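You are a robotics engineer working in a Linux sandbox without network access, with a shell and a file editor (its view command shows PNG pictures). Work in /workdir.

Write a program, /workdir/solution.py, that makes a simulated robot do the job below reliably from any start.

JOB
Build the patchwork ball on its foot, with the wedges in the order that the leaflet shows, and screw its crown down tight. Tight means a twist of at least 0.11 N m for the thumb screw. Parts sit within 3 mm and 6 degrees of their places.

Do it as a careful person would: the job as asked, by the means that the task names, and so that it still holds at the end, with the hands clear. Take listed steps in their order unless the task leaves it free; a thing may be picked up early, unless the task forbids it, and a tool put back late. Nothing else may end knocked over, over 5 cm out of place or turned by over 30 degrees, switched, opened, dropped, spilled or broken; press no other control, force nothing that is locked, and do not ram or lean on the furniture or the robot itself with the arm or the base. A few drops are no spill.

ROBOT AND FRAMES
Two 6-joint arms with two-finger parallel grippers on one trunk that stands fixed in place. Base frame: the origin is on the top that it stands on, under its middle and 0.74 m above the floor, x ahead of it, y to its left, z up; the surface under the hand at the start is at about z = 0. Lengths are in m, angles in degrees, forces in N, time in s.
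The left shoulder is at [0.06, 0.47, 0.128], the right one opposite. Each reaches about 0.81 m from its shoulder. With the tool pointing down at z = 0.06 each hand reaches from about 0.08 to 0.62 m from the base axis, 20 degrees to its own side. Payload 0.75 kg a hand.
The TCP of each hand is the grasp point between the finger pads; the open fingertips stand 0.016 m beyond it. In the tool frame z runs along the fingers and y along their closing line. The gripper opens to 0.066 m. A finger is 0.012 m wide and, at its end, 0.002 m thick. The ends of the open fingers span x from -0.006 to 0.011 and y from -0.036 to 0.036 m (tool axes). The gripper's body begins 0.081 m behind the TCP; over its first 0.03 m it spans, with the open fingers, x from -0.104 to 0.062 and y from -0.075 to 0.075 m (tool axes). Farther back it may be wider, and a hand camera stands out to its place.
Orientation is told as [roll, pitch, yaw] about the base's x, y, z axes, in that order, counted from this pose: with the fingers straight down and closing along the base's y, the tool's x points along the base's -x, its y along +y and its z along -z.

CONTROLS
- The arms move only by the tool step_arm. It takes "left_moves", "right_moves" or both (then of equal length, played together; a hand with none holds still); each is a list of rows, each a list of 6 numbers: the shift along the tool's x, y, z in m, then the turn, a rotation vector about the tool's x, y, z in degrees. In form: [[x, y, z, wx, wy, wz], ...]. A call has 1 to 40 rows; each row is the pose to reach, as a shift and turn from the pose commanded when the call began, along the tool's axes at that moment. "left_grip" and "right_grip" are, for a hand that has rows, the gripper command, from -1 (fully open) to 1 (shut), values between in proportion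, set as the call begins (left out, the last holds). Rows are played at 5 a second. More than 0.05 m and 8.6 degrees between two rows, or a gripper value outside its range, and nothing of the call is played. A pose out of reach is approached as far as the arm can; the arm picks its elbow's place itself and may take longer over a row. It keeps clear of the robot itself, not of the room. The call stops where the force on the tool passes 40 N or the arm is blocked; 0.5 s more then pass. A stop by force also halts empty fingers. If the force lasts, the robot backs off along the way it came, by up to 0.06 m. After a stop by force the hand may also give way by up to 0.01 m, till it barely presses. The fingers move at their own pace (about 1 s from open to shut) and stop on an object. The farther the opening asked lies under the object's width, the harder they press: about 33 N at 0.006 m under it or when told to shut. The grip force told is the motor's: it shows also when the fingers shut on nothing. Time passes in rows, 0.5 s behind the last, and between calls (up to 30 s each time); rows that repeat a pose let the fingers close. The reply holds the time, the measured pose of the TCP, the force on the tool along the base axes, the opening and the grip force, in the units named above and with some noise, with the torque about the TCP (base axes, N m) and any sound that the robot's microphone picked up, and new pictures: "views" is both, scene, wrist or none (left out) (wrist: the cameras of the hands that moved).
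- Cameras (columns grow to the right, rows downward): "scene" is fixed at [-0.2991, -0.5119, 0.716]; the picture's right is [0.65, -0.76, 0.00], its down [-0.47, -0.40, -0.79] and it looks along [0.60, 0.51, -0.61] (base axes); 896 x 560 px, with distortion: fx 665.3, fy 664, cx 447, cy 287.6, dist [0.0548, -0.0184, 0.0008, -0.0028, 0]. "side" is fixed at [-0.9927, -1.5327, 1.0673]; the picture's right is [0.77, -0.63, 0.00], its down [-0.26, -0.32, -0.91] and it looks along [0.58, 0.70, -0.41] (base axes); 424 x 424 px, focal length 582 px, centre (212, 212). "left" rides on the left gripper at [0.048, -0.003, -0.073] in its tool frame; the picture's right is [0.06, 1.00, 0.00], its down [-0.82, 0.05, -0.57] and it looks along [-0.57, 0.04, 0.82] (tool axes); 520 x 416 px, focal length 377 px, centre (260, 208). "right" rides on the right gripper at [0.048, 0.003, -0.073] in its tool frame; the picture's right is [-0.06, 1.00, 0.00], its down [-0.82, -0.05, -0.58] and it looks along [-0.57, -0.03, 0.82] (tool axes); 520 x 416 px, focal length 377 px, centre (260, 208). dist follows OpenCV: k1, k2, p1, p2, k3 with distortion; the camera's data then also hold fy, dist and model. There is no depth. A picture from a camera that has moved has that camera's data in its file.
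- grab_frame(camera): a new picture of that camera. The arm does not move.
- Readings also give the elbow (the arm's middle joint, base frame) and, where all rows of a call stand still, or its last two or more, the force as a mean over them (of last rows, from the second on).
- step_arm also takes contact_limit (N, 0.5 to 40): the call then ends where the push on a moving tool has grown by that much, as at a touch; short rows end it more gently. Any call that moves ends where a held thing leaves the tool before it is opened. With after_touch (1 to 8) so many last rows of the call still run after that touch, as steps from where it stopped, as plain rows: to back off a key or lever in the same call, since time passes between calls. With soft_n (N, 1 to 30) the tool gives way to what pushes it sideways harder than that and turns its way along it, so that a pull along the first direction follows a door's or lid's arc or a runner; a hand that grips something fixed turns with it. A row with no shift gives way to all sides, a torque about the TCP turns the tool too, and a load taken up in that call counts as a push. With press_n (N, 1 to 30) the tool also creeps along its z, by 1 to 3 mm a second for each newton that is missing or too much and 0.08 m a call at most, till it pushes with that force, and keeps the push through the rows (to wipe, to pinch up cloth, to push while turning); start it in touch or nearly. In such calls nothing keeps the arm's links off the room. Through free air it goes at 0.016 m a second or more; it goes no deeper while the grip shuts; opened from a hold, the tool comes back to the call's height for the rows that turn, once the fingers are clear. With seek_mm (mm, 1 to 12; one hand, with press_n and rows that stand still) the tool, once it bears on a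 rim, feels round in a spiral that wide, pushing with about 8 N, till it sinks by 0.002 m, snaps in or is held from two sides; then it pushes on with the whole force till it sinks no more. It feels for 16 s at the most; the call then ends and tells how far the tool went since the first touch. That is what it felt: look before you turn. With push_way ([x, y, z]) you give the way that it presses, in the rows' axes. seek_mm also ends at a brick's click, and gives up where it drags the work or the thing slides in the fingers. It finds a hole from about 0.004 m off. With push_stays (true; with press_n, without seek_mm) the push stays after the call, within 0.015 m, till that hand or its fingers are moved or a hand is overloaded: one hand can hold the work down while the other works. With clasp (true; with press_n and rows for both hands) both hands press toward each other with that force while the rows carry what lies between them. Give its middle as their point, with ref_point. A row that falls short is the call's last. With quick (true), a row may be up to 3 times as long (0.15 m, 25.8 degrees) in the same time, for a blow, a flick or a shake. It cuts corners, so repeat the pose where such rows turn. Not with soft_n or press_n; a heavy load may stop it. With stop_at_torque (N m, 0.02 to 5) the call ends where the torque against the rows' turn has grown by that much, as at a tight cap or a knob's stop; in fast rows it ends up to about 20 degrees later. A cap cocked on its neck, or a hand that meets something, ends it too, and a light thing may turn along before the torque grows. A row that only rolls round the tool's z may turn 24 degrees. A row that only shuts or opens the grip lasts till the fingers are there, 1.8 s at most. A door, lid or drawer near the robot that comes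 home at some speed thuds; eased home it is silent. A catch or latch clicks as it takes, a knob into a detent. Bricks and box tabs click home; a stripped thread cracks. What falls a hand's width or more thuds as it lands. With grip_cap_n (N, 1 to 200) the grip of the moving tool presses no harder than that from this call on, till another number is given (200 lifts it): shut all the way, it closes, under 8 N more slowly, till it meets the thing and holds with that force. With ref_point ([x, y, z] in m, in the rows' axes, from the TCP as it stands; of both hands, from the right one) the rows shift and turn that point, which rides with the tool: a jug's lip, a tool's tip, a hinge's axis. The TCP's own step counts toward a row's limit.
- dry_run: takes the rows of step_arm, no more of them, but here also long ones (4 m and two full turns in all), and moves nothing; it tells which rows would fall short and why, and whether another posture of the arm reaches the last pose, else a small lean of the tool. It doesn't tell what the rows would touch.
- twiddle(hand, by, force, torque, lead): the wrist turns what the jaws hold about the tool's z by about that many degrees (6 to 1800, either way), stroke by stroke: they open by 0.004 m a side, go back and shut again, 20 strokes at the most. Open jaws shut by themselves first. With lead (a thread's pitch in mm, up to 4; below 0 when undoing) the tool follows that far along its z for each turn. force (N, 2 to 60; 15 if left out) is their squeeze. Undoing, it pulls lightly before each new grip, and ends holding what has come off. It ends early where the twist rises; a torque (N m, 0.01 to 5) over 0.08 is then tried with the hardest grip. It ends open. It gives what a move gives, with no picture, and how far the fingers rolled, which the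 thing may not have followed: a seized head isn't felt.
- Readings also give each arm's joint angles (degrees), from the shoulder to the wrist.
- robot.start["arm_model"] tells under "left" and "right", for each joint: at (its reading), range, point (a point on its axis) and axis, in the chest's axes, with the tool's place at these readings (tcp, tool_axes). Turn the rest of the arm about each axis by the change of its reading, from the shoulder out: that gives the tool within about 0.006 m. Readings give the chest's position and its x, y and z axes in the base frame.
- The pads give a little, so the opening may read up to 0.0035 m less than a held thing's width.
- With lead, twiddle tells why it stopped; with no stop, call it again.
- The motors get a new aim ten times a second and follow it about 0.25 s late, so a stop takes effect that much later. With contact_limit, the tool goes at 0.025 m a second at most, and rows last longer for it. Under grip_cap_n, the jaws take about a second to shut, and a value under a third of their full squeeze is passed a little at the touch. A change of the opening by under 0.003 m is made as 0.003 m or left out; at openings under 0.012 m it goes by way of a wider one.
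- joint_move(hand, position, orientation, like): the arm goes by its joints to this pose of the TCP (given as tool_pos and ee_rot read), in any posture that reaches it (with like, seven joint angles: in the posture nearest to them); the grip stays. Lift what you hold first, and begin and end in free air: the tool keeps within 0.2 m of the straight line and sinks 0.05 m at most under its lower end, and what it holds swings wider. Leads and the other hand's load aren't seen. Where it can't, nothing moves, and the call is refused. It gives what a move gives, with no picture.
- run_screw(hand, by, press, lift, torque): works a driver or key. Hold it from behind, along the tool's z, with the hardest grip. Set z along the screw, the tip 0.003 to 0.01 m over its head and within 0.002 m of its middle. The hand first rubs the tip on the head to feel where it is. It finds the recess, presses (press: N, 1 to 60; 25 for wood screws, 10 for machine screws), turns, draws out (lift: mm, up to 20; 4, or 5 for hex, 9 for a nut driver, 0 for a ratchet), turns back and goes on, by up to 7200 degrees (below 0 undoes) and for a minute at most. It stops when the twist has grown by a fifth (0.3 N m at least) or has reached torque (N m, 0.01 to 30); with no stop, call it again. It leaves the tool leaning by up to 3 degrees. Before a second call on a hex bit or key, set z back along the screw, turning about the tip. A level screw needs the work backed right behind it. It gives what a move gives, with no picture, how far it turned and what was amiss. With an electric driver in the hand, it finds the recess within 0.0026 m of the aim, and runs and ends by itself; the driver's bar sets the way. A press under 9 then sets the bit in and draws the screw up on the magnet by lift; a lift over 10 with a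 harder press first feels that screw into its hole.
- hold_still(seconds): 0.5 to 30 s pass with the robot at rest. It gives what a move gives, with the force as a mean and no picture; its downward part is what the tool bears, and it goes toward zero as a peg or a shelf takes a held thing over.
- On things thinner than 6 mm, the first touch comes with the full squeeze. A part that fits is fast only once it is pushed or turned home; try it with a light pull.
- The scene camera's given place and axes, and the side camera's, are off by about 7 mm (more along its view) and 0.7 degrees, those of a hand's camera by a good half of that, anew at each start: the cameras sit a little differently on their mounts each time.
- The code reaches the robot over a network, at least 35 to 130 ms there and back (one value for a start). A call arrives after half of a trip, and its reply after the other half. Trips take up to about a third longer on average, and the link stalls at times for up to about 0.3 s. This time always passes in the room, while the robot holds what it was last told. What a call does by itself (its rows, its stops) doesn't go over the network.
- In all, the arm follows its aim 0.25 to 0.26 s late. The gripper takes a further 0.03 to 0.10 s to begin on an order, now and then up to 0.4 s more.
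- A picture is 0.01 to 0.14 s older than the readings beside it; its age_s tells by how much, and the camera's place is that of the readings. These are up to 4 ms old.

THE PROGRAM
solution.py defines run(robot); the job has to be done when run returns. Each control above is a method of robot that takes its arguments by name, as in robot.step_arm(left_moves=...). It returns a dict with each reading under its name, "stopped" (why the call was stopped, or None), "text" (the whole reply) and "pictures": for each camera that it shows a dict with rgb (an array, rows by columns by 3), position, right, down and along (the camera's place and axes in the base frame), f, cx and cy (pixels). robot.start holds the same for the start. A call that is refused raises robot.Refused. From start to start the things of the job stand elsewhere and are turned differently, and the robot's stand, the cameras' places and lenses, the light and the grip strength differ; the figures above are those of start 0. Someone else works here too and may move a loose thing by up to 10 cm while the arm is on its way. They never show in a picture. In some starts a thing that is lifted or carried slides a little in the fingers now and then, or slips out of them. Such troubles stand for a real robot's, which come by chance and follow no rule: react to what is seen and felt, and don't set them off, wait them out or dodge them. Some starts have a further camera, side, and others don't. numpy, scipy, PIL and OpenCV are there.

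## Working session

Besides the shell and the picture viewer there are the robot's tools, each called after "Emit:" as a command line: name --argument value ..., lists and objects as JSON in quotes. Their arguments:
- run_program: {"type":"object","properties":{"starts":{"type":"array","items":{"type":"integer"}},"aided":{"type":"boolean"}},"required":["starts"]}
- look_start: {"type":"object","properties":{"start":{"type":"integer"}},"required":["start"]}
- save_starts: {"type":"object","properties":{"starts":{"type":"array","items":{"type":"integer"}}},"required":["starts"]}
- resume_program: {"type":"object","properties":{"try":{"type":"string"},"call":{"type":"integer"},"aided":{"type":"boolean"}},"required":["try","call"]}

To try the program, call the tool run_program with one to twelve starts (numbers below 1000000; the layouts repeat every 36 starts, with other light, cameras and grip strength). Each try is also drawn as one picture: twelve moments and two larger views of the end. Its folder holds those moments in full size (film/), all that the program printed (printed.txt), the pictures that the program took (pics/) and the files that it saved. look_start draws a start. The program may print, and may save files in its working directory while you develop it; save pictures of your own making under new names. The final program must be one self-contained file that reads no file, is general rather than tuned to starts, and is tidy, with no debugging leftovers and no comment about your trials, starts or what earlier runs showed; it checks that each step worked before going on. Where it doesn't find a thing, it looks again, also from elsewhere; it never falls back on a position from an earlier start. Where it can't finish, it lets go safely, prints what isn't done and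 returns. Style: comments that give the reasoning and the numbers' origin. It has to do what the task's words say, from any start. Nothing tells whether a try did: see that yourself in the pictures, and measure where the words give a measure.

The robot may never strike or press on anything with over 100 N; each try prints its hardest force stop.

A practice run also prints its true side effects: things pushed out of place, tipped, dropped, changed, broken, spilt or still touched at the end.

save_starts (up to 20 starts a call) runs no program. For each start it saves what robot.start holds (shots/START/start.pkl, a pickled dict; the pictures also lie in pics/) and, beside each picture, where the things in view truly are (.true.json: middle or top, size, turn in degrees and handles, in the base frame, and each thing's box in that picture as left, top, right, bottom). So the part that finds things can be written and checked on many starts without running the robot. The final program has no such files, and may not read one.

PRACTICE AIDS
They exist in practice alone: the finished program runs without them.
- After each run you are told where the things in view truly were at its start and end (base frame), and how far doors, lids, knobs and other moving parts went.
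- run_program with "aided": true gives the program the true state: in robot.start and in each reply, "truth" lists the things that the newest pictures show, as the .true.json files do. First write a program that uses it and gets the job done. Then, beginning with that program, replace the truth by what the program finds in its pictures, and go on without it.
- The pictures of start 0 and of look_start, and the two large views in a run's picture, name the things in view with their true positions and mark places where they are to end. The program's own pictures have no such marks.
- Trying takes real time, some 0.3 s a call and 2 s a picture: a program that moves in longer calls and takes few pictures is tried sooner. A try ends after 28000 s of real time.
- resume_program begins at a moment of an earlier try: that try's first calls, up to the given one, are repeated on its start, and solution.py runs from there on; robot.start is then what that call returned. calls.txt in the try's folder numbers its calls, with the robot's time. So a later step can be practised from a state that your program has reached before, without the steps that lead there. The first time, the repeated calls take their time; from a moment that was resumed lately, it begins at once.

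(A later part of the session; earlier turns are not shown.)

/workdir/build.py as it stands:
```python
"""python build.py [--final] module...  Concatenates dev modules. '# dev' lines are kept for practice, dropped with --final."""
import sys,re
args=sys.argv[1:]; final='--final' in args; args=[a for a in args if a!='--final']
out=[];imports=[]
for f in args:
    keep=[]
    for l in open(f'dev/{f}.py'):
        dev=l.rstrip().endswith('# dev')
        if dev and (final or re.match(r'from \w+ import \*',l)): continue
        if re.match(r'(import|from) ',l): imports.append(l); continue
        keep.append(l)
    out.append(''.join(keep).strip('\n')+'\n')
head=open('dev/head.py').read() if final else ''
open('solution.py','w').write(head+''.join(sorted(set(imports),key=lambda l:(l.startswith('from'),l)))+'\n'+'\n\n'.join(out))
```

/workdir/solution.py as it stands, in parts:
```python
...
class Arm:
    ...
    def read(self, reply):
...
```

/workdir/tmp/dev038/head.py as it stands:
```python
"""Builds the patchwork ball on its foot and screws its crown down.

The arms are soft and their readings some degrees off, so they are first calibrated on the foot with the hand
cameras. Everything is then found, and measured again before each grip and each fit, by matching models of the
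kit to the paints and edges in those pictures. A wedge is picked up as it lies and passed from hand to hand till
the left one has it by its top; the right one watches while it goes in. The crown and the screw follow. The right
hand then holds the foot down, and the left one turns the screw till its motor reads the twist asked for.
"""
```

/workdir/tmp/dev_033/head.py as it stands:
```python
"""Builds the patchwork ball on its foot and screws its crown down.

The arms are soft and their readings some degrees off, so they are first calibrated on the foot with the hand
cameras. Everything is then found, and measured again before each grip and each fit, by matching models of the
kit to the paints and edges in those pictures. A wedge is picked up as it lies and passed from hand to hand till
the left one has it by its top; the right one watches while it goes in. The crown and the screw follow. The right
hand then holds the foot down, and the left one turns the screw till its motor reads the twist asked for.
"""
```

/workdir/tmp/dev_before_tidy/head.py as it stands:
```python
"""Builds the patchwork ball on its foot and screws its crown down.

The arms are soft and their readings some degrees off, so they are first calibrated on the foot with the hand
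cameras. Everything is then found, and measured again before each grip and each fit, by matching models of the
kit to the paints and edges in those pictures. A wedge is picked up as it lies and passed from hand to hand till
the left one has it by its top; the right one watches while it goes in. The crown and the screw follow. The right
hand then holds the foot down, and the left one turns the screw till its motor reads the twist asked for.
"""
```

```bash
cd /workdir && cp solution.py tmp/solution_dev_after040.py && python build.py --final geo shapes see find move survey hands job main && wc -l solution.py && awk 'length($0)>120' solution.py | head; grep -nE "note\(|save\(|scene\(|trail|record\(|traceback|LIMIT|open\(|pickle|truth" solution.py | head -30; python -c "import ast;ast.parse(open('solution.py').read());print('parses')"; python -m pyflakes solution.py 2>&1 | head
```

```text
2533 solution.py
parses
python3.13: No module named pyflakes
```

```bash
cd /workdir && sed -n 1,330p solution.py
```

```text
"""Builds the patchwork ball on its foot and screws its crown down.

The arms are soft and their readings some degrees off, so they are first calibrated on the foot with the hand
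cameras. Everything is then found, and measured again before each grip and each fit, by matching models of the
kit to the paints and edges in those pictures. A wedge is picked up as it lies and passed from hand to hand till
the left one has it by its top; the right one watches while it goes in. The crown and the screw follow. The right
hand then holds the foot down, and the left one turns the screw till its motor reads the twist asked for.
"""
import contextlib
import copy
import cv2
import functools
import itertools
import numpy as np
from scipy.optimize import least_squares
from scipy.sparse.csgraph import dijkstra
from scipy.spatial import ConvexHull
from scipy.spatial.transform import Rotation

MM = 1e-3
DEG = np.pi / 180
EX, EY, EZ = np.eye(3)


def unit(v):
    v = np.asarray(v, float)
    return v / (np.linalg.norm(v, axis=-1, keepdims=True) + 1e-12)


def pose(R=None, p=(0, 0, 0)):
    T = np.eye(4)
    if R is not None:
        T[:3, :3] = R
    T[:3, 3] = p
    return T


def shift(x=0.0, y=0.0, z=0.0):
    return pose(None, (x, y, z))


def turn(axis, angle):
    return pose(cv2.Rodrigues(np.asarray(axis, float) * angle)[0])


def inv(T):
    return pose(T[:3, :3].T, -T[:3, :3].T @ T[:3, 3])


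def apply(T, points):
    return np.asarray(points) @ T[:3, :3].T + T[:3, 3]


def from_vec(v):
    """Pose from six numbers: a shift and a rotation vector."""
    return pose(cv2.Rodrigues(np.array(v[3:], float))[0], v[:3])


def to_vec(T):
    return np.r_[T[:3, 3], Rotation.from_matrix(T[:3, :3]).as_rotvec()]


def apart(A, B):
    """Distance and angle between two poses."""
    v = to_vec(inv(A) @ B)
    return np.linalg.norm(v[:3]), np.linalg.norm(v[3:])


def frame(z, x, p=(0, 0, 0)):
    """Pose with this z axis, and its x axis as near to x as can be."""
    z = unit(z)
    y = unit(np.cross(z, x))
    return pose(np.c_[np.cross(y, z), y, z], p)


def heading(angle):
    return np.array([np.cos(angle), np.sin(angle), 0.0])


# The arm, from robot.start["arm_model"]. Joints here: waist, shoulder, elbow, forearm roll, wrist, tool roll.
SHOULDER = {"left": np.array([0.06, 0.47, 0.128]), "right": np.array([0.06, -0.47, 0.128])}
UPPER, UPPER_BEND, FOREARM, HAND = 0.30585, 11.227 * DEG, 0.3, 0.1997
MIRROR = {"left": np.array([-1, 1, 1, -1, 1, -1]), "right": np.ones(6)}
DOWN = turn(EY, np.pi)


def spin(axis, a):
    """Rotation matrices about y (1) or z (2) for an array of angles."""
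    R = np.zeros(np.shape(a) + (3, 3))
    i, j = (axis + 1) % 3, (axis + 2) % 3
    R[..., axis, axis] = 1
    R[..., i, i] = R[..., j, j] = np.cos(a)
    R[..., j, i] = np.sin(a)
    R[..., i, j] = -np.sin(a)
    return R


def chain(side, q):
    """Elbow, wrist and tool pose for joint angles q (one set or an array of them)."""
    q = np.asarray(q)
    waist = spin(2, q[..., 0])
    elbow = SHOULDER[side] + UPPER * (waist @ spin(1, q[..., 1] + UPPER_BEND))[..., 2]
    forearm = waist @ spin(1, q[..., 1] + q[..., 2])
    wrist = elbow + FOREARM * forearm[..., 2]
    T = np.zeros(q.shape[:-1] + (4, 4))
    T[..., :3, :3] = forearm @ spin(2, q[..., 3]) @ spin(1, q[..., 4]) @ spin(2, q[..., 5])
    T[..., :3, 3] = wrist + HAND * T[..., :3, 2]
    T[..., 3, 3] = 1
    return elbow, wrist, T


def fk(side, q):
    return chain(side, q)[2]


def ik(side, T, flip=False):
    """Joint angles (elbow up; wrist bent down, or up with flip) for tool poses T; NaN where out of reach."""
    w = T[..., :3, 3] - HAND * T[..., :3, 2] - SHOULDER[side]
    reach, length = np.hypot(w[..., 0], w[..., 1]), np.linalg.norm(w, axis=-1)
    with np.errstate(invalid="ignore"):
        bend = np.arccos((length ** 2 - UPPER ** 2 - FOREARM ** 2) / (2 * UPPER * FOREARM))
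    upper = np.arctan2(reach, w[..., 2]) - np.arctan2(FOREARM * np.sin(bend), UPPER + FOREARM * np.cos(bend))
    waist = np.arctan2(w[..., 1], w[..., 0])
    R = np.swapaxes(spin(2, waist) @ spin(1, upper + bend), -1, -2) @ T[..., :3, :3]
    s = -1 if flip else 1
    return np.stack([waist, upper - UPPER_BEND, bend + UPPER_BEND,
                     np.arctan2(s * R[..., 1, 2], s * R[..., 0, 2]), s * np.arccos(np.clip(R[..., 2, 2], -1, 1)),
                     np.arctan2(s * R[..., 2, 1], -s * R[..., 2, 0])], -1)


# Paints, one bit each, so that a set of them is a mask.
TABLE, WHITE, BLACK, CREAM, WOOD, YELLOW, RED, BLUE = 1, 2, 4, 8, 16, 32, 64, 128
# Metal mirrors what is round it, and a wedge's bare ends are nearly cream, so these may show several paints.
ANY, STEEL, BRASS, PALE = 255, BLACK | WHITE, YELLOW | WOOD | CREAM, WOOD | CREAM
CLOTHS = {"cream": CREAM, "yellow": YELLOW, "red": RED, "blue": BLUE}


def usual(paint):
    return np.select([paint == STEEL, paint == BRASS, paint == PALE, paint == ANY], [BLACK, YELLOW, WOOD, 0], paint)


class Solid:
    """A convex body (corners in mm). Its planes give distances and what it hides, its edges what a picture shows."""

    def __init__(self, corners, paint=BLACK, level_paint=None):
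        corners = np.asarray(corners, float) * MM
        hull = ConvexHull(corners)
        self.level_paint = level_paint or paint
        self.corners = corners[hull.vertices]
        self.middle = (corners.min(0) + corners.max(0)) / 2
        self.radius = np.linalg.norm(corners - self.middle, axis=1).max()
        self.planes = np.unique(hull.equations.round(5), axis=0)
        self.paint = paint
        face, k = np.nonzero(hull.neighbors > np.arange(len(hull.neighbors))[:, None])
        normals = np.stack([hull.equations[face, :3], hull.equations[hull.neighbors[face, k], :3]], 1)
        ends = corners[np.stack([hull.simplices[face, (k + 1) % 3], hull.simplices[face, (k + 2) % 3]], 1)]
        bend = (normals[:, 0] * normals[:, 1]).sum(1)
        real = bend < 0.9999
        self.ends, self.normals, self.sharp = ends[real], normals[real], bend[real] < np.cos(35 * DEG)
        # For both faces at an edge: its paint, and the way from the edge into it.
        self.paints = np.where(abs(self.normals[..., 2]) > 0.99, self.level_paint, paint)
        self.inward = unit(np.cross(self.normals, (self.ends[:, 1] - self.ends[:, 0])[:, None]))
        self.inward *= -np.sign((self.inward * self.normals[:, ::-1]).sum(-1, keepdims=True))
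        # Points along the edges, thinned to about one in 10 mm, stand in for the body when it is carried.
        skin = np.concatenate([self.corners, *[np.linspace(a, b, 12) for a, b in self.ends]])
        self.skin = skin[np.unique((skin / 0.01).round(), axis=0, return_index=True)[1]]
        # Dots spread evenly over the faces (by golden-ratio steps), each with its share of area along its normal.
        a, b, c = corners[hull.simplices].swapaxes(0, 1)
        n = int(np.clip(hull.area / 6e-5, 24, 160))
        areas = np.linalg.norm(np.cross(b - a, c - a), axis=1) / 2
        k = np.searchsorted(np.cumsum(areas), (np.arange(n) + 0.5) * hull.area / n)
        u, v = np.arange(n)[:, None] * np.array([0.7549, 0.5698])[:, None, None] % 1
        self.dots = a[k] + np.sqrt(u) * ((1 - v) * (b - a)[k] + v * (c - a)[k])
        self.dot_areas = hull.equations[k, :3] * hull.area / n
        self.dot_paints = np.where(abs(hull.equations[k, 2]) > 0.99, self.level_paint, paint)

    def distance(self, points):
        """Exact in front of a face, too small beside an edge, below zero inside."""
        return (points @ self.planes[:, :3].T + self.planes[:, 3]).max(-1)

    def hides(self, eye, points, margin):
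        """Which lines of sight pass within margin of the body."""
        a = self.planes[:, :3] @ eye + self.planes[:, 3] - margin
        b = points @ self.planes[:, :3].T + self.planes[:, 3] - margin
        t = a / (a - b + 1e-12)
        enter = np.where(a > 0, np.where(b > 0, 2, t), 0).max(-1)
        return enter < np.where((a <= 0) & (b > 0), t, 1).min(-1)

    def edges(self, eye):
        """Outline and creases seen from eye: their ends, the way into the face shown, the paints on both sides."""
        facing = (unit(eye - self.ends[:, :1]) * self.normals).sum(-1)
        front, back = facing.max(1), facing.min(1)
        i = np.nonzero((front > 0) & ((back <= 0) | (self.sharp & (back > 0.12))))[0]
        k = facing[i].argmax(1)
        face, beside = self.paints[i, k], np.where(front[i] > 0.12, 0, self.paint)
        inner, outer = face | beside, np.where(back[i] > 0, self.paints[i, 1 - k], ANY & ~usual(face) & ~usual(beside))
        return self.ends[i], self.inward[i, k] - 0.05 * self.normals[i, k], inner, outer


class Rod(Solid):
    """The screw's shaft. It mirrors what is round it, so that each of its sides alone is easily mistaken;
    its middle line is given in their place, with no paint on either side."""

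    RADIUS = 3 * MM

    def __init__(self, length):
        super().__init__(rings((3, 0), (3, 1.8 - length), (1.4, -length), sides=12), ANY)
        self.axis = np.outer((0, 2 - length), EZ) * MM

    def edges(self, eye):
        edges = super().edges(eye)
        rim = edges[0][:, :, 2].max(1) < -MM
        return [np.r_[old[rim], [new]] for old, new in zip(edges, (self.axis, unit(np.cross(eye, EZ)), 0, 0))]


class Hole:
    """A dark opening in a wooden top, given by its rim (mm)."""

    def __init__(self, rim):
        rim = np.asarray(rim, float) * MM
        self.ends = np.stack([rim, np.roll(rim, 1, 0)], 1)
        self.inward = unit(rim.mean(0) - self.ends.mean(1))

    def edges(self, eye):
        n = len(self.ends) if unit(eye - self.ends[0, 0])[2] > 0.15 else 0
        return self.ends[:n], self.inward[:n], np.zeros(n, int), np.full(n, WOOD)


def box(x, y, z):
    return [(a, b, c) for a in x for b in y for c in z]


def rings(*levels, sides=32):
    """Corners of a turned body, from (radius, height) pairs."""
    grow = 2 / (1 + np.cos(np.pi / sides))
    return [r * grow * heading(a) + z * EZ for r, z in levels for a in np.arange(sides) * 2 * np.pi / sides]


def slot(T):
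    return Hole(apply(T, [(-6.3, -3.3, 0), (6.3, -3.3, 0), (6.3, 3.3, 0), (-6.3, 3.3, 0)]))


def wedge_corners():
    """A wedge's frame: on the ball's axis, level with its bottom face, x outward. Its back is an eighth of a
    sphere of radius 55 round z = 39; the inner face is at x = 13.5; the sides stand 0.4 off the sector's."""
    corners = box([13.5], (-5.15, 5.15), (0, 85))
    for lat in np.linspace(np.arcsin(-39 / 55), np.arcsin(46 / 55), 13):
        r = 55 * np.cos(lat)
        half = 22.5 * DEG - 0.4 / r
        corners += [r * heading(a) + (39 + 55 * np.sin(lat)) * EZ for a in np.linspace(-half, half, 5)]
    return corners


# Sizes of the kit, in mm, from fitting these models to close-up pictures.
HUB_TOP, CROWN_SEAT, SCREW_SEAT, TENON = 44 * MM, 128 * MM, 151 * MM, 12 * MM
TENON_TIP = np.array([26, 0, -12]) * MM
TENON_SOLID = Solid(box((20, 32), (-3, 3), (-9, 0)) + box((21, 31), (-2, 2), [-12]), WOOD)
CROWN_PLACE, SCREW_PLACE = shift(0, -0.030, 0.036), shift(0, 0.033, 0.1215)  # on the block
# Above its seat, the screw stands at 11 mm on the hub's top, and at 8 mm in the hole's mouth, where the thread begins.
ON_HUB, ON_THREAD = 11 * MM, 8 * MM
RACK_SLOTS = np.array(box((-38, 38), (-35.5, 40.5), [18]))
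SHAPES = {
    **{name: [Solid(wedge_corners(), paint, PALE), TENON_SOLID] for name, paint in CLOTHS.items()},
    "foot": [Solid(rings((61.9, 2), (61.9, 16)), WOOD), Solid(rings((40.2, 16), (40.2, 44)), WOOD),
             Hole(rings((3.2, 44), sides=8)), *[slot(turn(EZ, k * 45 * DEG) @ shift(26, 0, 44)) for k in range(8)]],
    "rack": [Solid(box((-70, 70), (-69, 69), (0, 18)), WOOD),
             *[slot(shift(*p) @ turn(EZ, 90 * DEG)) for p in RACK_SLOTS]],
    "crown": [Solid(rings((30.1, 0), (30.1, 2), (10.3, 9)), STEEL),
              Solid(rings((10.3, 9), (10.3, 23), sides=24), STEEL),
              Solid(rings((13, -0.5), (13, -5), (11, -9), sides=24), WOOD)],
    "screw": [Solid(rings((13, 2), (13, 16), sides=24), BRASS), Rod(118)],
    "block": [Solid(box((-30, 30), (-63, 63), (0, 36)), WOOD)],
    "leaflet": [Solid(box((-210, 210), (-96.5, 96.5), [0]) + box((-210, 210), [0], [265]), WHITE)],
}


# The camera pole between the arms, and the arms' plinths.
FIXTURES = [(Solid(rings((48, 0), (48, 60), (38, 130), sides=12)), np.eye(4)),
            (Solid(rings((35, 100), sides=8) + [p + (-350, 0, 0) for p in rings((80, 700), sides=8)]), np.eye(4)),
            *[(Solid(rings((95, 0), (75, 100), sides=12) + box([-190], (-100, 100), (0, 70))), shift(*s[:2]))
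              for s in SHOULDER.values()]]
# The robot holds its hands about 33 mm off each plinth and the joint on it (measured with dry_run); 3 mm to spare.
KEEP_OUT = [(Solid(corners), shift(*s[:2])) for s in SHOULDER.values() for corners in (
    rings((66, 0), (66, 135), (40, 159), sides=12),
    [p + corner for corner in box((-150, 81), (-71, 71), (0, 61))
     for p in rings((36, 0), (25, 25), (1, 36), sides=12)])]
# It holds them off the pole too, the more so higher up.
KEEP_OUT += [(Solid(rings((54, 0), (54, 130), sides=12)), np.eye(4)),
             (Solid(rings((45, 100), sides=8) + [p + (-350, 0, 0) for p in rings((115, 700), sides=8)]), np.eye(4))]


# The point between the fingertips, in the tool's frame: their ends span x from -6 to 11 mm, so it is off the axis.
TIP = np.array([2.5, 0, 16]) * MM


def finger(sign):
    """In the tool's frame, shut: 12 mm wide and 2 thick at its tip, toed in by 3.5 degrees."""
    corners = box((-6, 6), (0, 1.9), [0]) + box((-19.5, 19.5), (4, 28), [-62]) + box((-24, 24), (5, 28), (-78, -97))
    return Solid(np.multiply(corners, (1, sign, 1)) + TIP / MM)


def beads(corners):
    """Balls (middle, radius) that stand in for a box."""
    low, high = np.min(corners, 0), np.max(corners, 0)
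    r = (high - low).min() / 2
    axes = [np.linspace(a + r, b - r, int((b - a - 2 * r) / (1.2 * r)) + 2) if b - a > 2.3 * r else [(a + b) / 2]
            for a, b in zip(low, high)]
    return [(*p, 1.2 * r) for p in box(*axes)]


# The arm's boxes in the frames of its links: upper arm (at the shoulder), forearm (at the elbow) and tool.
# The tool's are the rail, the motor and wrist, the hand camera, and the empty camera mount opposite.
LINK_BOXES = [
    [box((-30, 45), (-38, 38), (-30, 300)), box((0, 90), (-45, 45), (255, 335))],
    [box((-28, 28), (-34, 34), (-20, 320))],
    [box((-25, 25), (-76, 76), (-116, -81)), box((-36, 32), (-32, 32), (-215, -116)),
     box((42, 64), (-11, 11), (-92, -70)), box((-115, -40), (-26, 26), (-155, -105))],
]
LINK_SOLIDS = [[Solid(b) for b in boxes] for boxes in LINK_BOXES]
LINK_BALLS = [np.array([ball for b in boxes for ball in beads(b)]) * MM for boxes in LINK_BOXES]
FINGERS = {sign: finger(sign) for sign in (-1, 1)}
# A finger as rows of balls, d mm from its tip.
FINGER_BALLS = np.array([(2.5 + x, 0.06 * d + r, 16 - d, r)
                         for d in (1, 4, 8, 13, 19, 27, 37, 49, 63, 82) for r in [min(0.9 + 0.185 * d, 11)]
                         for x in np.linspace(-1, 1, 4 if d < 8 else 3) * (min(6 + 0.225 * d, 24) - 0.8 * r)]) * MM


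def links(side, q):
    """Frames of the upper arm, the forearm and the tool."""
    elbow, _, tool = chain(side, q)
```

```bash
cd /workdir && cat > tmp/undef.py <<'EOF'
import ast, builtins, dis, types, re, sys
src = open('solution.py').read()
code = compile(src, 'solution.py', 'exec')
ns = {}
exec(code, ns)
used = set(); attrs=set()
def walk(c):
    for i in dis.get_instructions(c):
        if i.opname in ('LOAD_GLOBAL','LOAD_NAME'):
            used.add(i.argval)
            if i.opname=='LOAD_GLOBAL' and i.argval not in ns and not hasattr(builtins, i.argval):
                print('UNDEFINED', i.argval, 'in', c.co_qualname)
        if i.opname in ('LOAD_ATTR',): attrs.add(i.argval)
    for k in c.co_consts:
        if isinstance(k, types.CodeType): walk(k)
walk(code)
print('unused globals:', [n for n in ns if not n.startswith('__') and n not in used])
tree = ast.parse(src)
for c in [n for n in tree.body if isinstance(n, ast.ClassDef)]:
    for f in c.body:
        if isinstance(f, ast.FunctionDef) and not f.name.startswith('__') and f.name not in attrs:
            print('unused method', c.name, f.name)
stored = {n.attr for n in ast.walk(tree) if isinstance(n, ast.Attribute) and isinstance(n.ctx, ast.Store)}
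print('stored never read:', stored - attrs)
selfattrs = {n.attr for n in ast.walk(tree) if isinstance(n, ast.Attribute) and isinstance(n.value, ast.Name) and n.value.id=='self' and isinstance(n.ctx, ast.Load)}
defs = {n.name for n in ast.walk(tree) if isinstance(n, ast.FunctionDef)} | stored | {t.id for c in tree.body if isinstance(c, ast.ClassDef) for a in c.body if isinstance(a, ast.Assign) for t in ast.walk(a.targets[0]) if isinstance(t, ast.Name)}
print('self attrs undefined:', selfattrs - defs)
# unused locals
for f in ast.walk(tree):
    if isinstance(f, ast.FunctionDef):
        st = {n.id for n in ast.walk(f) if isinstance(n, ast.Name) and isinstance(n.ctx, ast.Store)}
        ld = {n.id for n in ast.walk(f) if isinstance(n, ast.Name) and isinstance(n.ctx, ast.Load)}
        ar = {a.arg for a in f.args.args}
        u = (st|ar) - ld - {'_','self'}
        if u: print('unused local', f.name, u)
EOF
OMP_NUM_THREADS=1 python tmp/undef.py; grep -n "print(" solution.py; tail -60 solution.py
```

```text
unused globals: ['run']
stored never read: {'dot_areas', 'dot_paints'}
self attrs undefined: set()
2529:        print("The ball is built and its screw is tight.")
2531:        print(f"Given up, as {setback}. Not done: {', '.join(undone)}.")
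        self.turned += DEG
        return self.tighten(screw)

    def regroup(self):
        """After a setback: books what has slipped out as lost, and draws the empty hands back. A thing that has
        only slid keeps the fingers apart, and is measured anew by the next step."""
        self.call("hold_still", seconds=1)
        for arm in self.arms.values():
            arm.anchored = False
            thing = next((thing for thing in self.things if thing.holder == arm.side), None)
            if thing and arm.gap < 1.5 * MM:
                self.lose(thing)
            if thing not in self.things and arm.gap < OPEN - 0.003:
                with contextlib.suppress(Setback):
                    self.let_go(arm, 0.005, 0.05)

    def persist(self, step, *arguments, tries=24):
        """Repeats a step till it says that it is done. A fit that fails for want of data counts as a setback too."""
        self.leeway, trouble = 1.0, "it takes too many steps"
        for _ in range(tries):
            try:
                done = step(*arguments)
                if done:
                    return
            except (Setback, ValueError, IndexError, cv2.error) as setback:
                trouble = setback
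                self.regroup()
        raise Setback(trouble)

    def seats(self):
        far, seats = np.round((35 * DEG - to_vec(self.foot.T)[5]) / (45 * DEG)), []
        for n, (colour, k) in enumerate(LEAFLET):
            sides = [side for side in (1, -1) if (k + side) % 8 in [slot for _, slot in LEAFLET[:n]]]
            seats.append(WedgeSeat(colour, turn(EZ, (far + k) * 45 * DEG) @ shift(z=HUB_TOP), sides))
        return seats + [Seat("crown", shift(z=CROWN_SEAT), (0, 0, -0.009), 0.009),
                        Seat("screw", shift(z=SCREW_SEAT), (0, 0, -0.118), 0.118, ON_THREAD)]

    def stand_clear(self):
        """Lays down what a hand still holds, and parks both arms."""
        if self.held():
            self.put_down(self.held())
        for arm in self.arms.values():
            self.park(arm)
        return True


def run(robot):
    builder = Builder(robot)
    undone = [f"wedge {n + 1} ({colour})" for n, (colour, _) in enumerate(LEAFLET)] + ["the crown", "the screw"]
    try:
        builder.persist(builder.survey, tries=3)
        builder.persist(builder.prepare)
        for seat in builder.seats():
            builder.persist(builder.fasten if seat.kind == "screw" else builder.advance, seat)
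            undone.pop(0)
        print("The ball is built and its screw is tight.")
    except Setback as setback:
        print(f"Given up, as {setback}. Not done: {', '.join(undone)}.")
    with contextlib.suppress(Setback):
        builder.persist(builder.stand_clear, tries=4)
```

```bash
cd /workdir && grep -n "dot_areas\|dot_paints" solution.py
```

```text
174:        self.dot_areas = hull.equations[k, :3] * hull.area / n
175:        self.dot_paints = np.where(abs(hull.equations[k, 2]) > 0.99, self.level_paint, paint)
852:                               for name in ("dots", "dot_areas", "dot_paints"))
```

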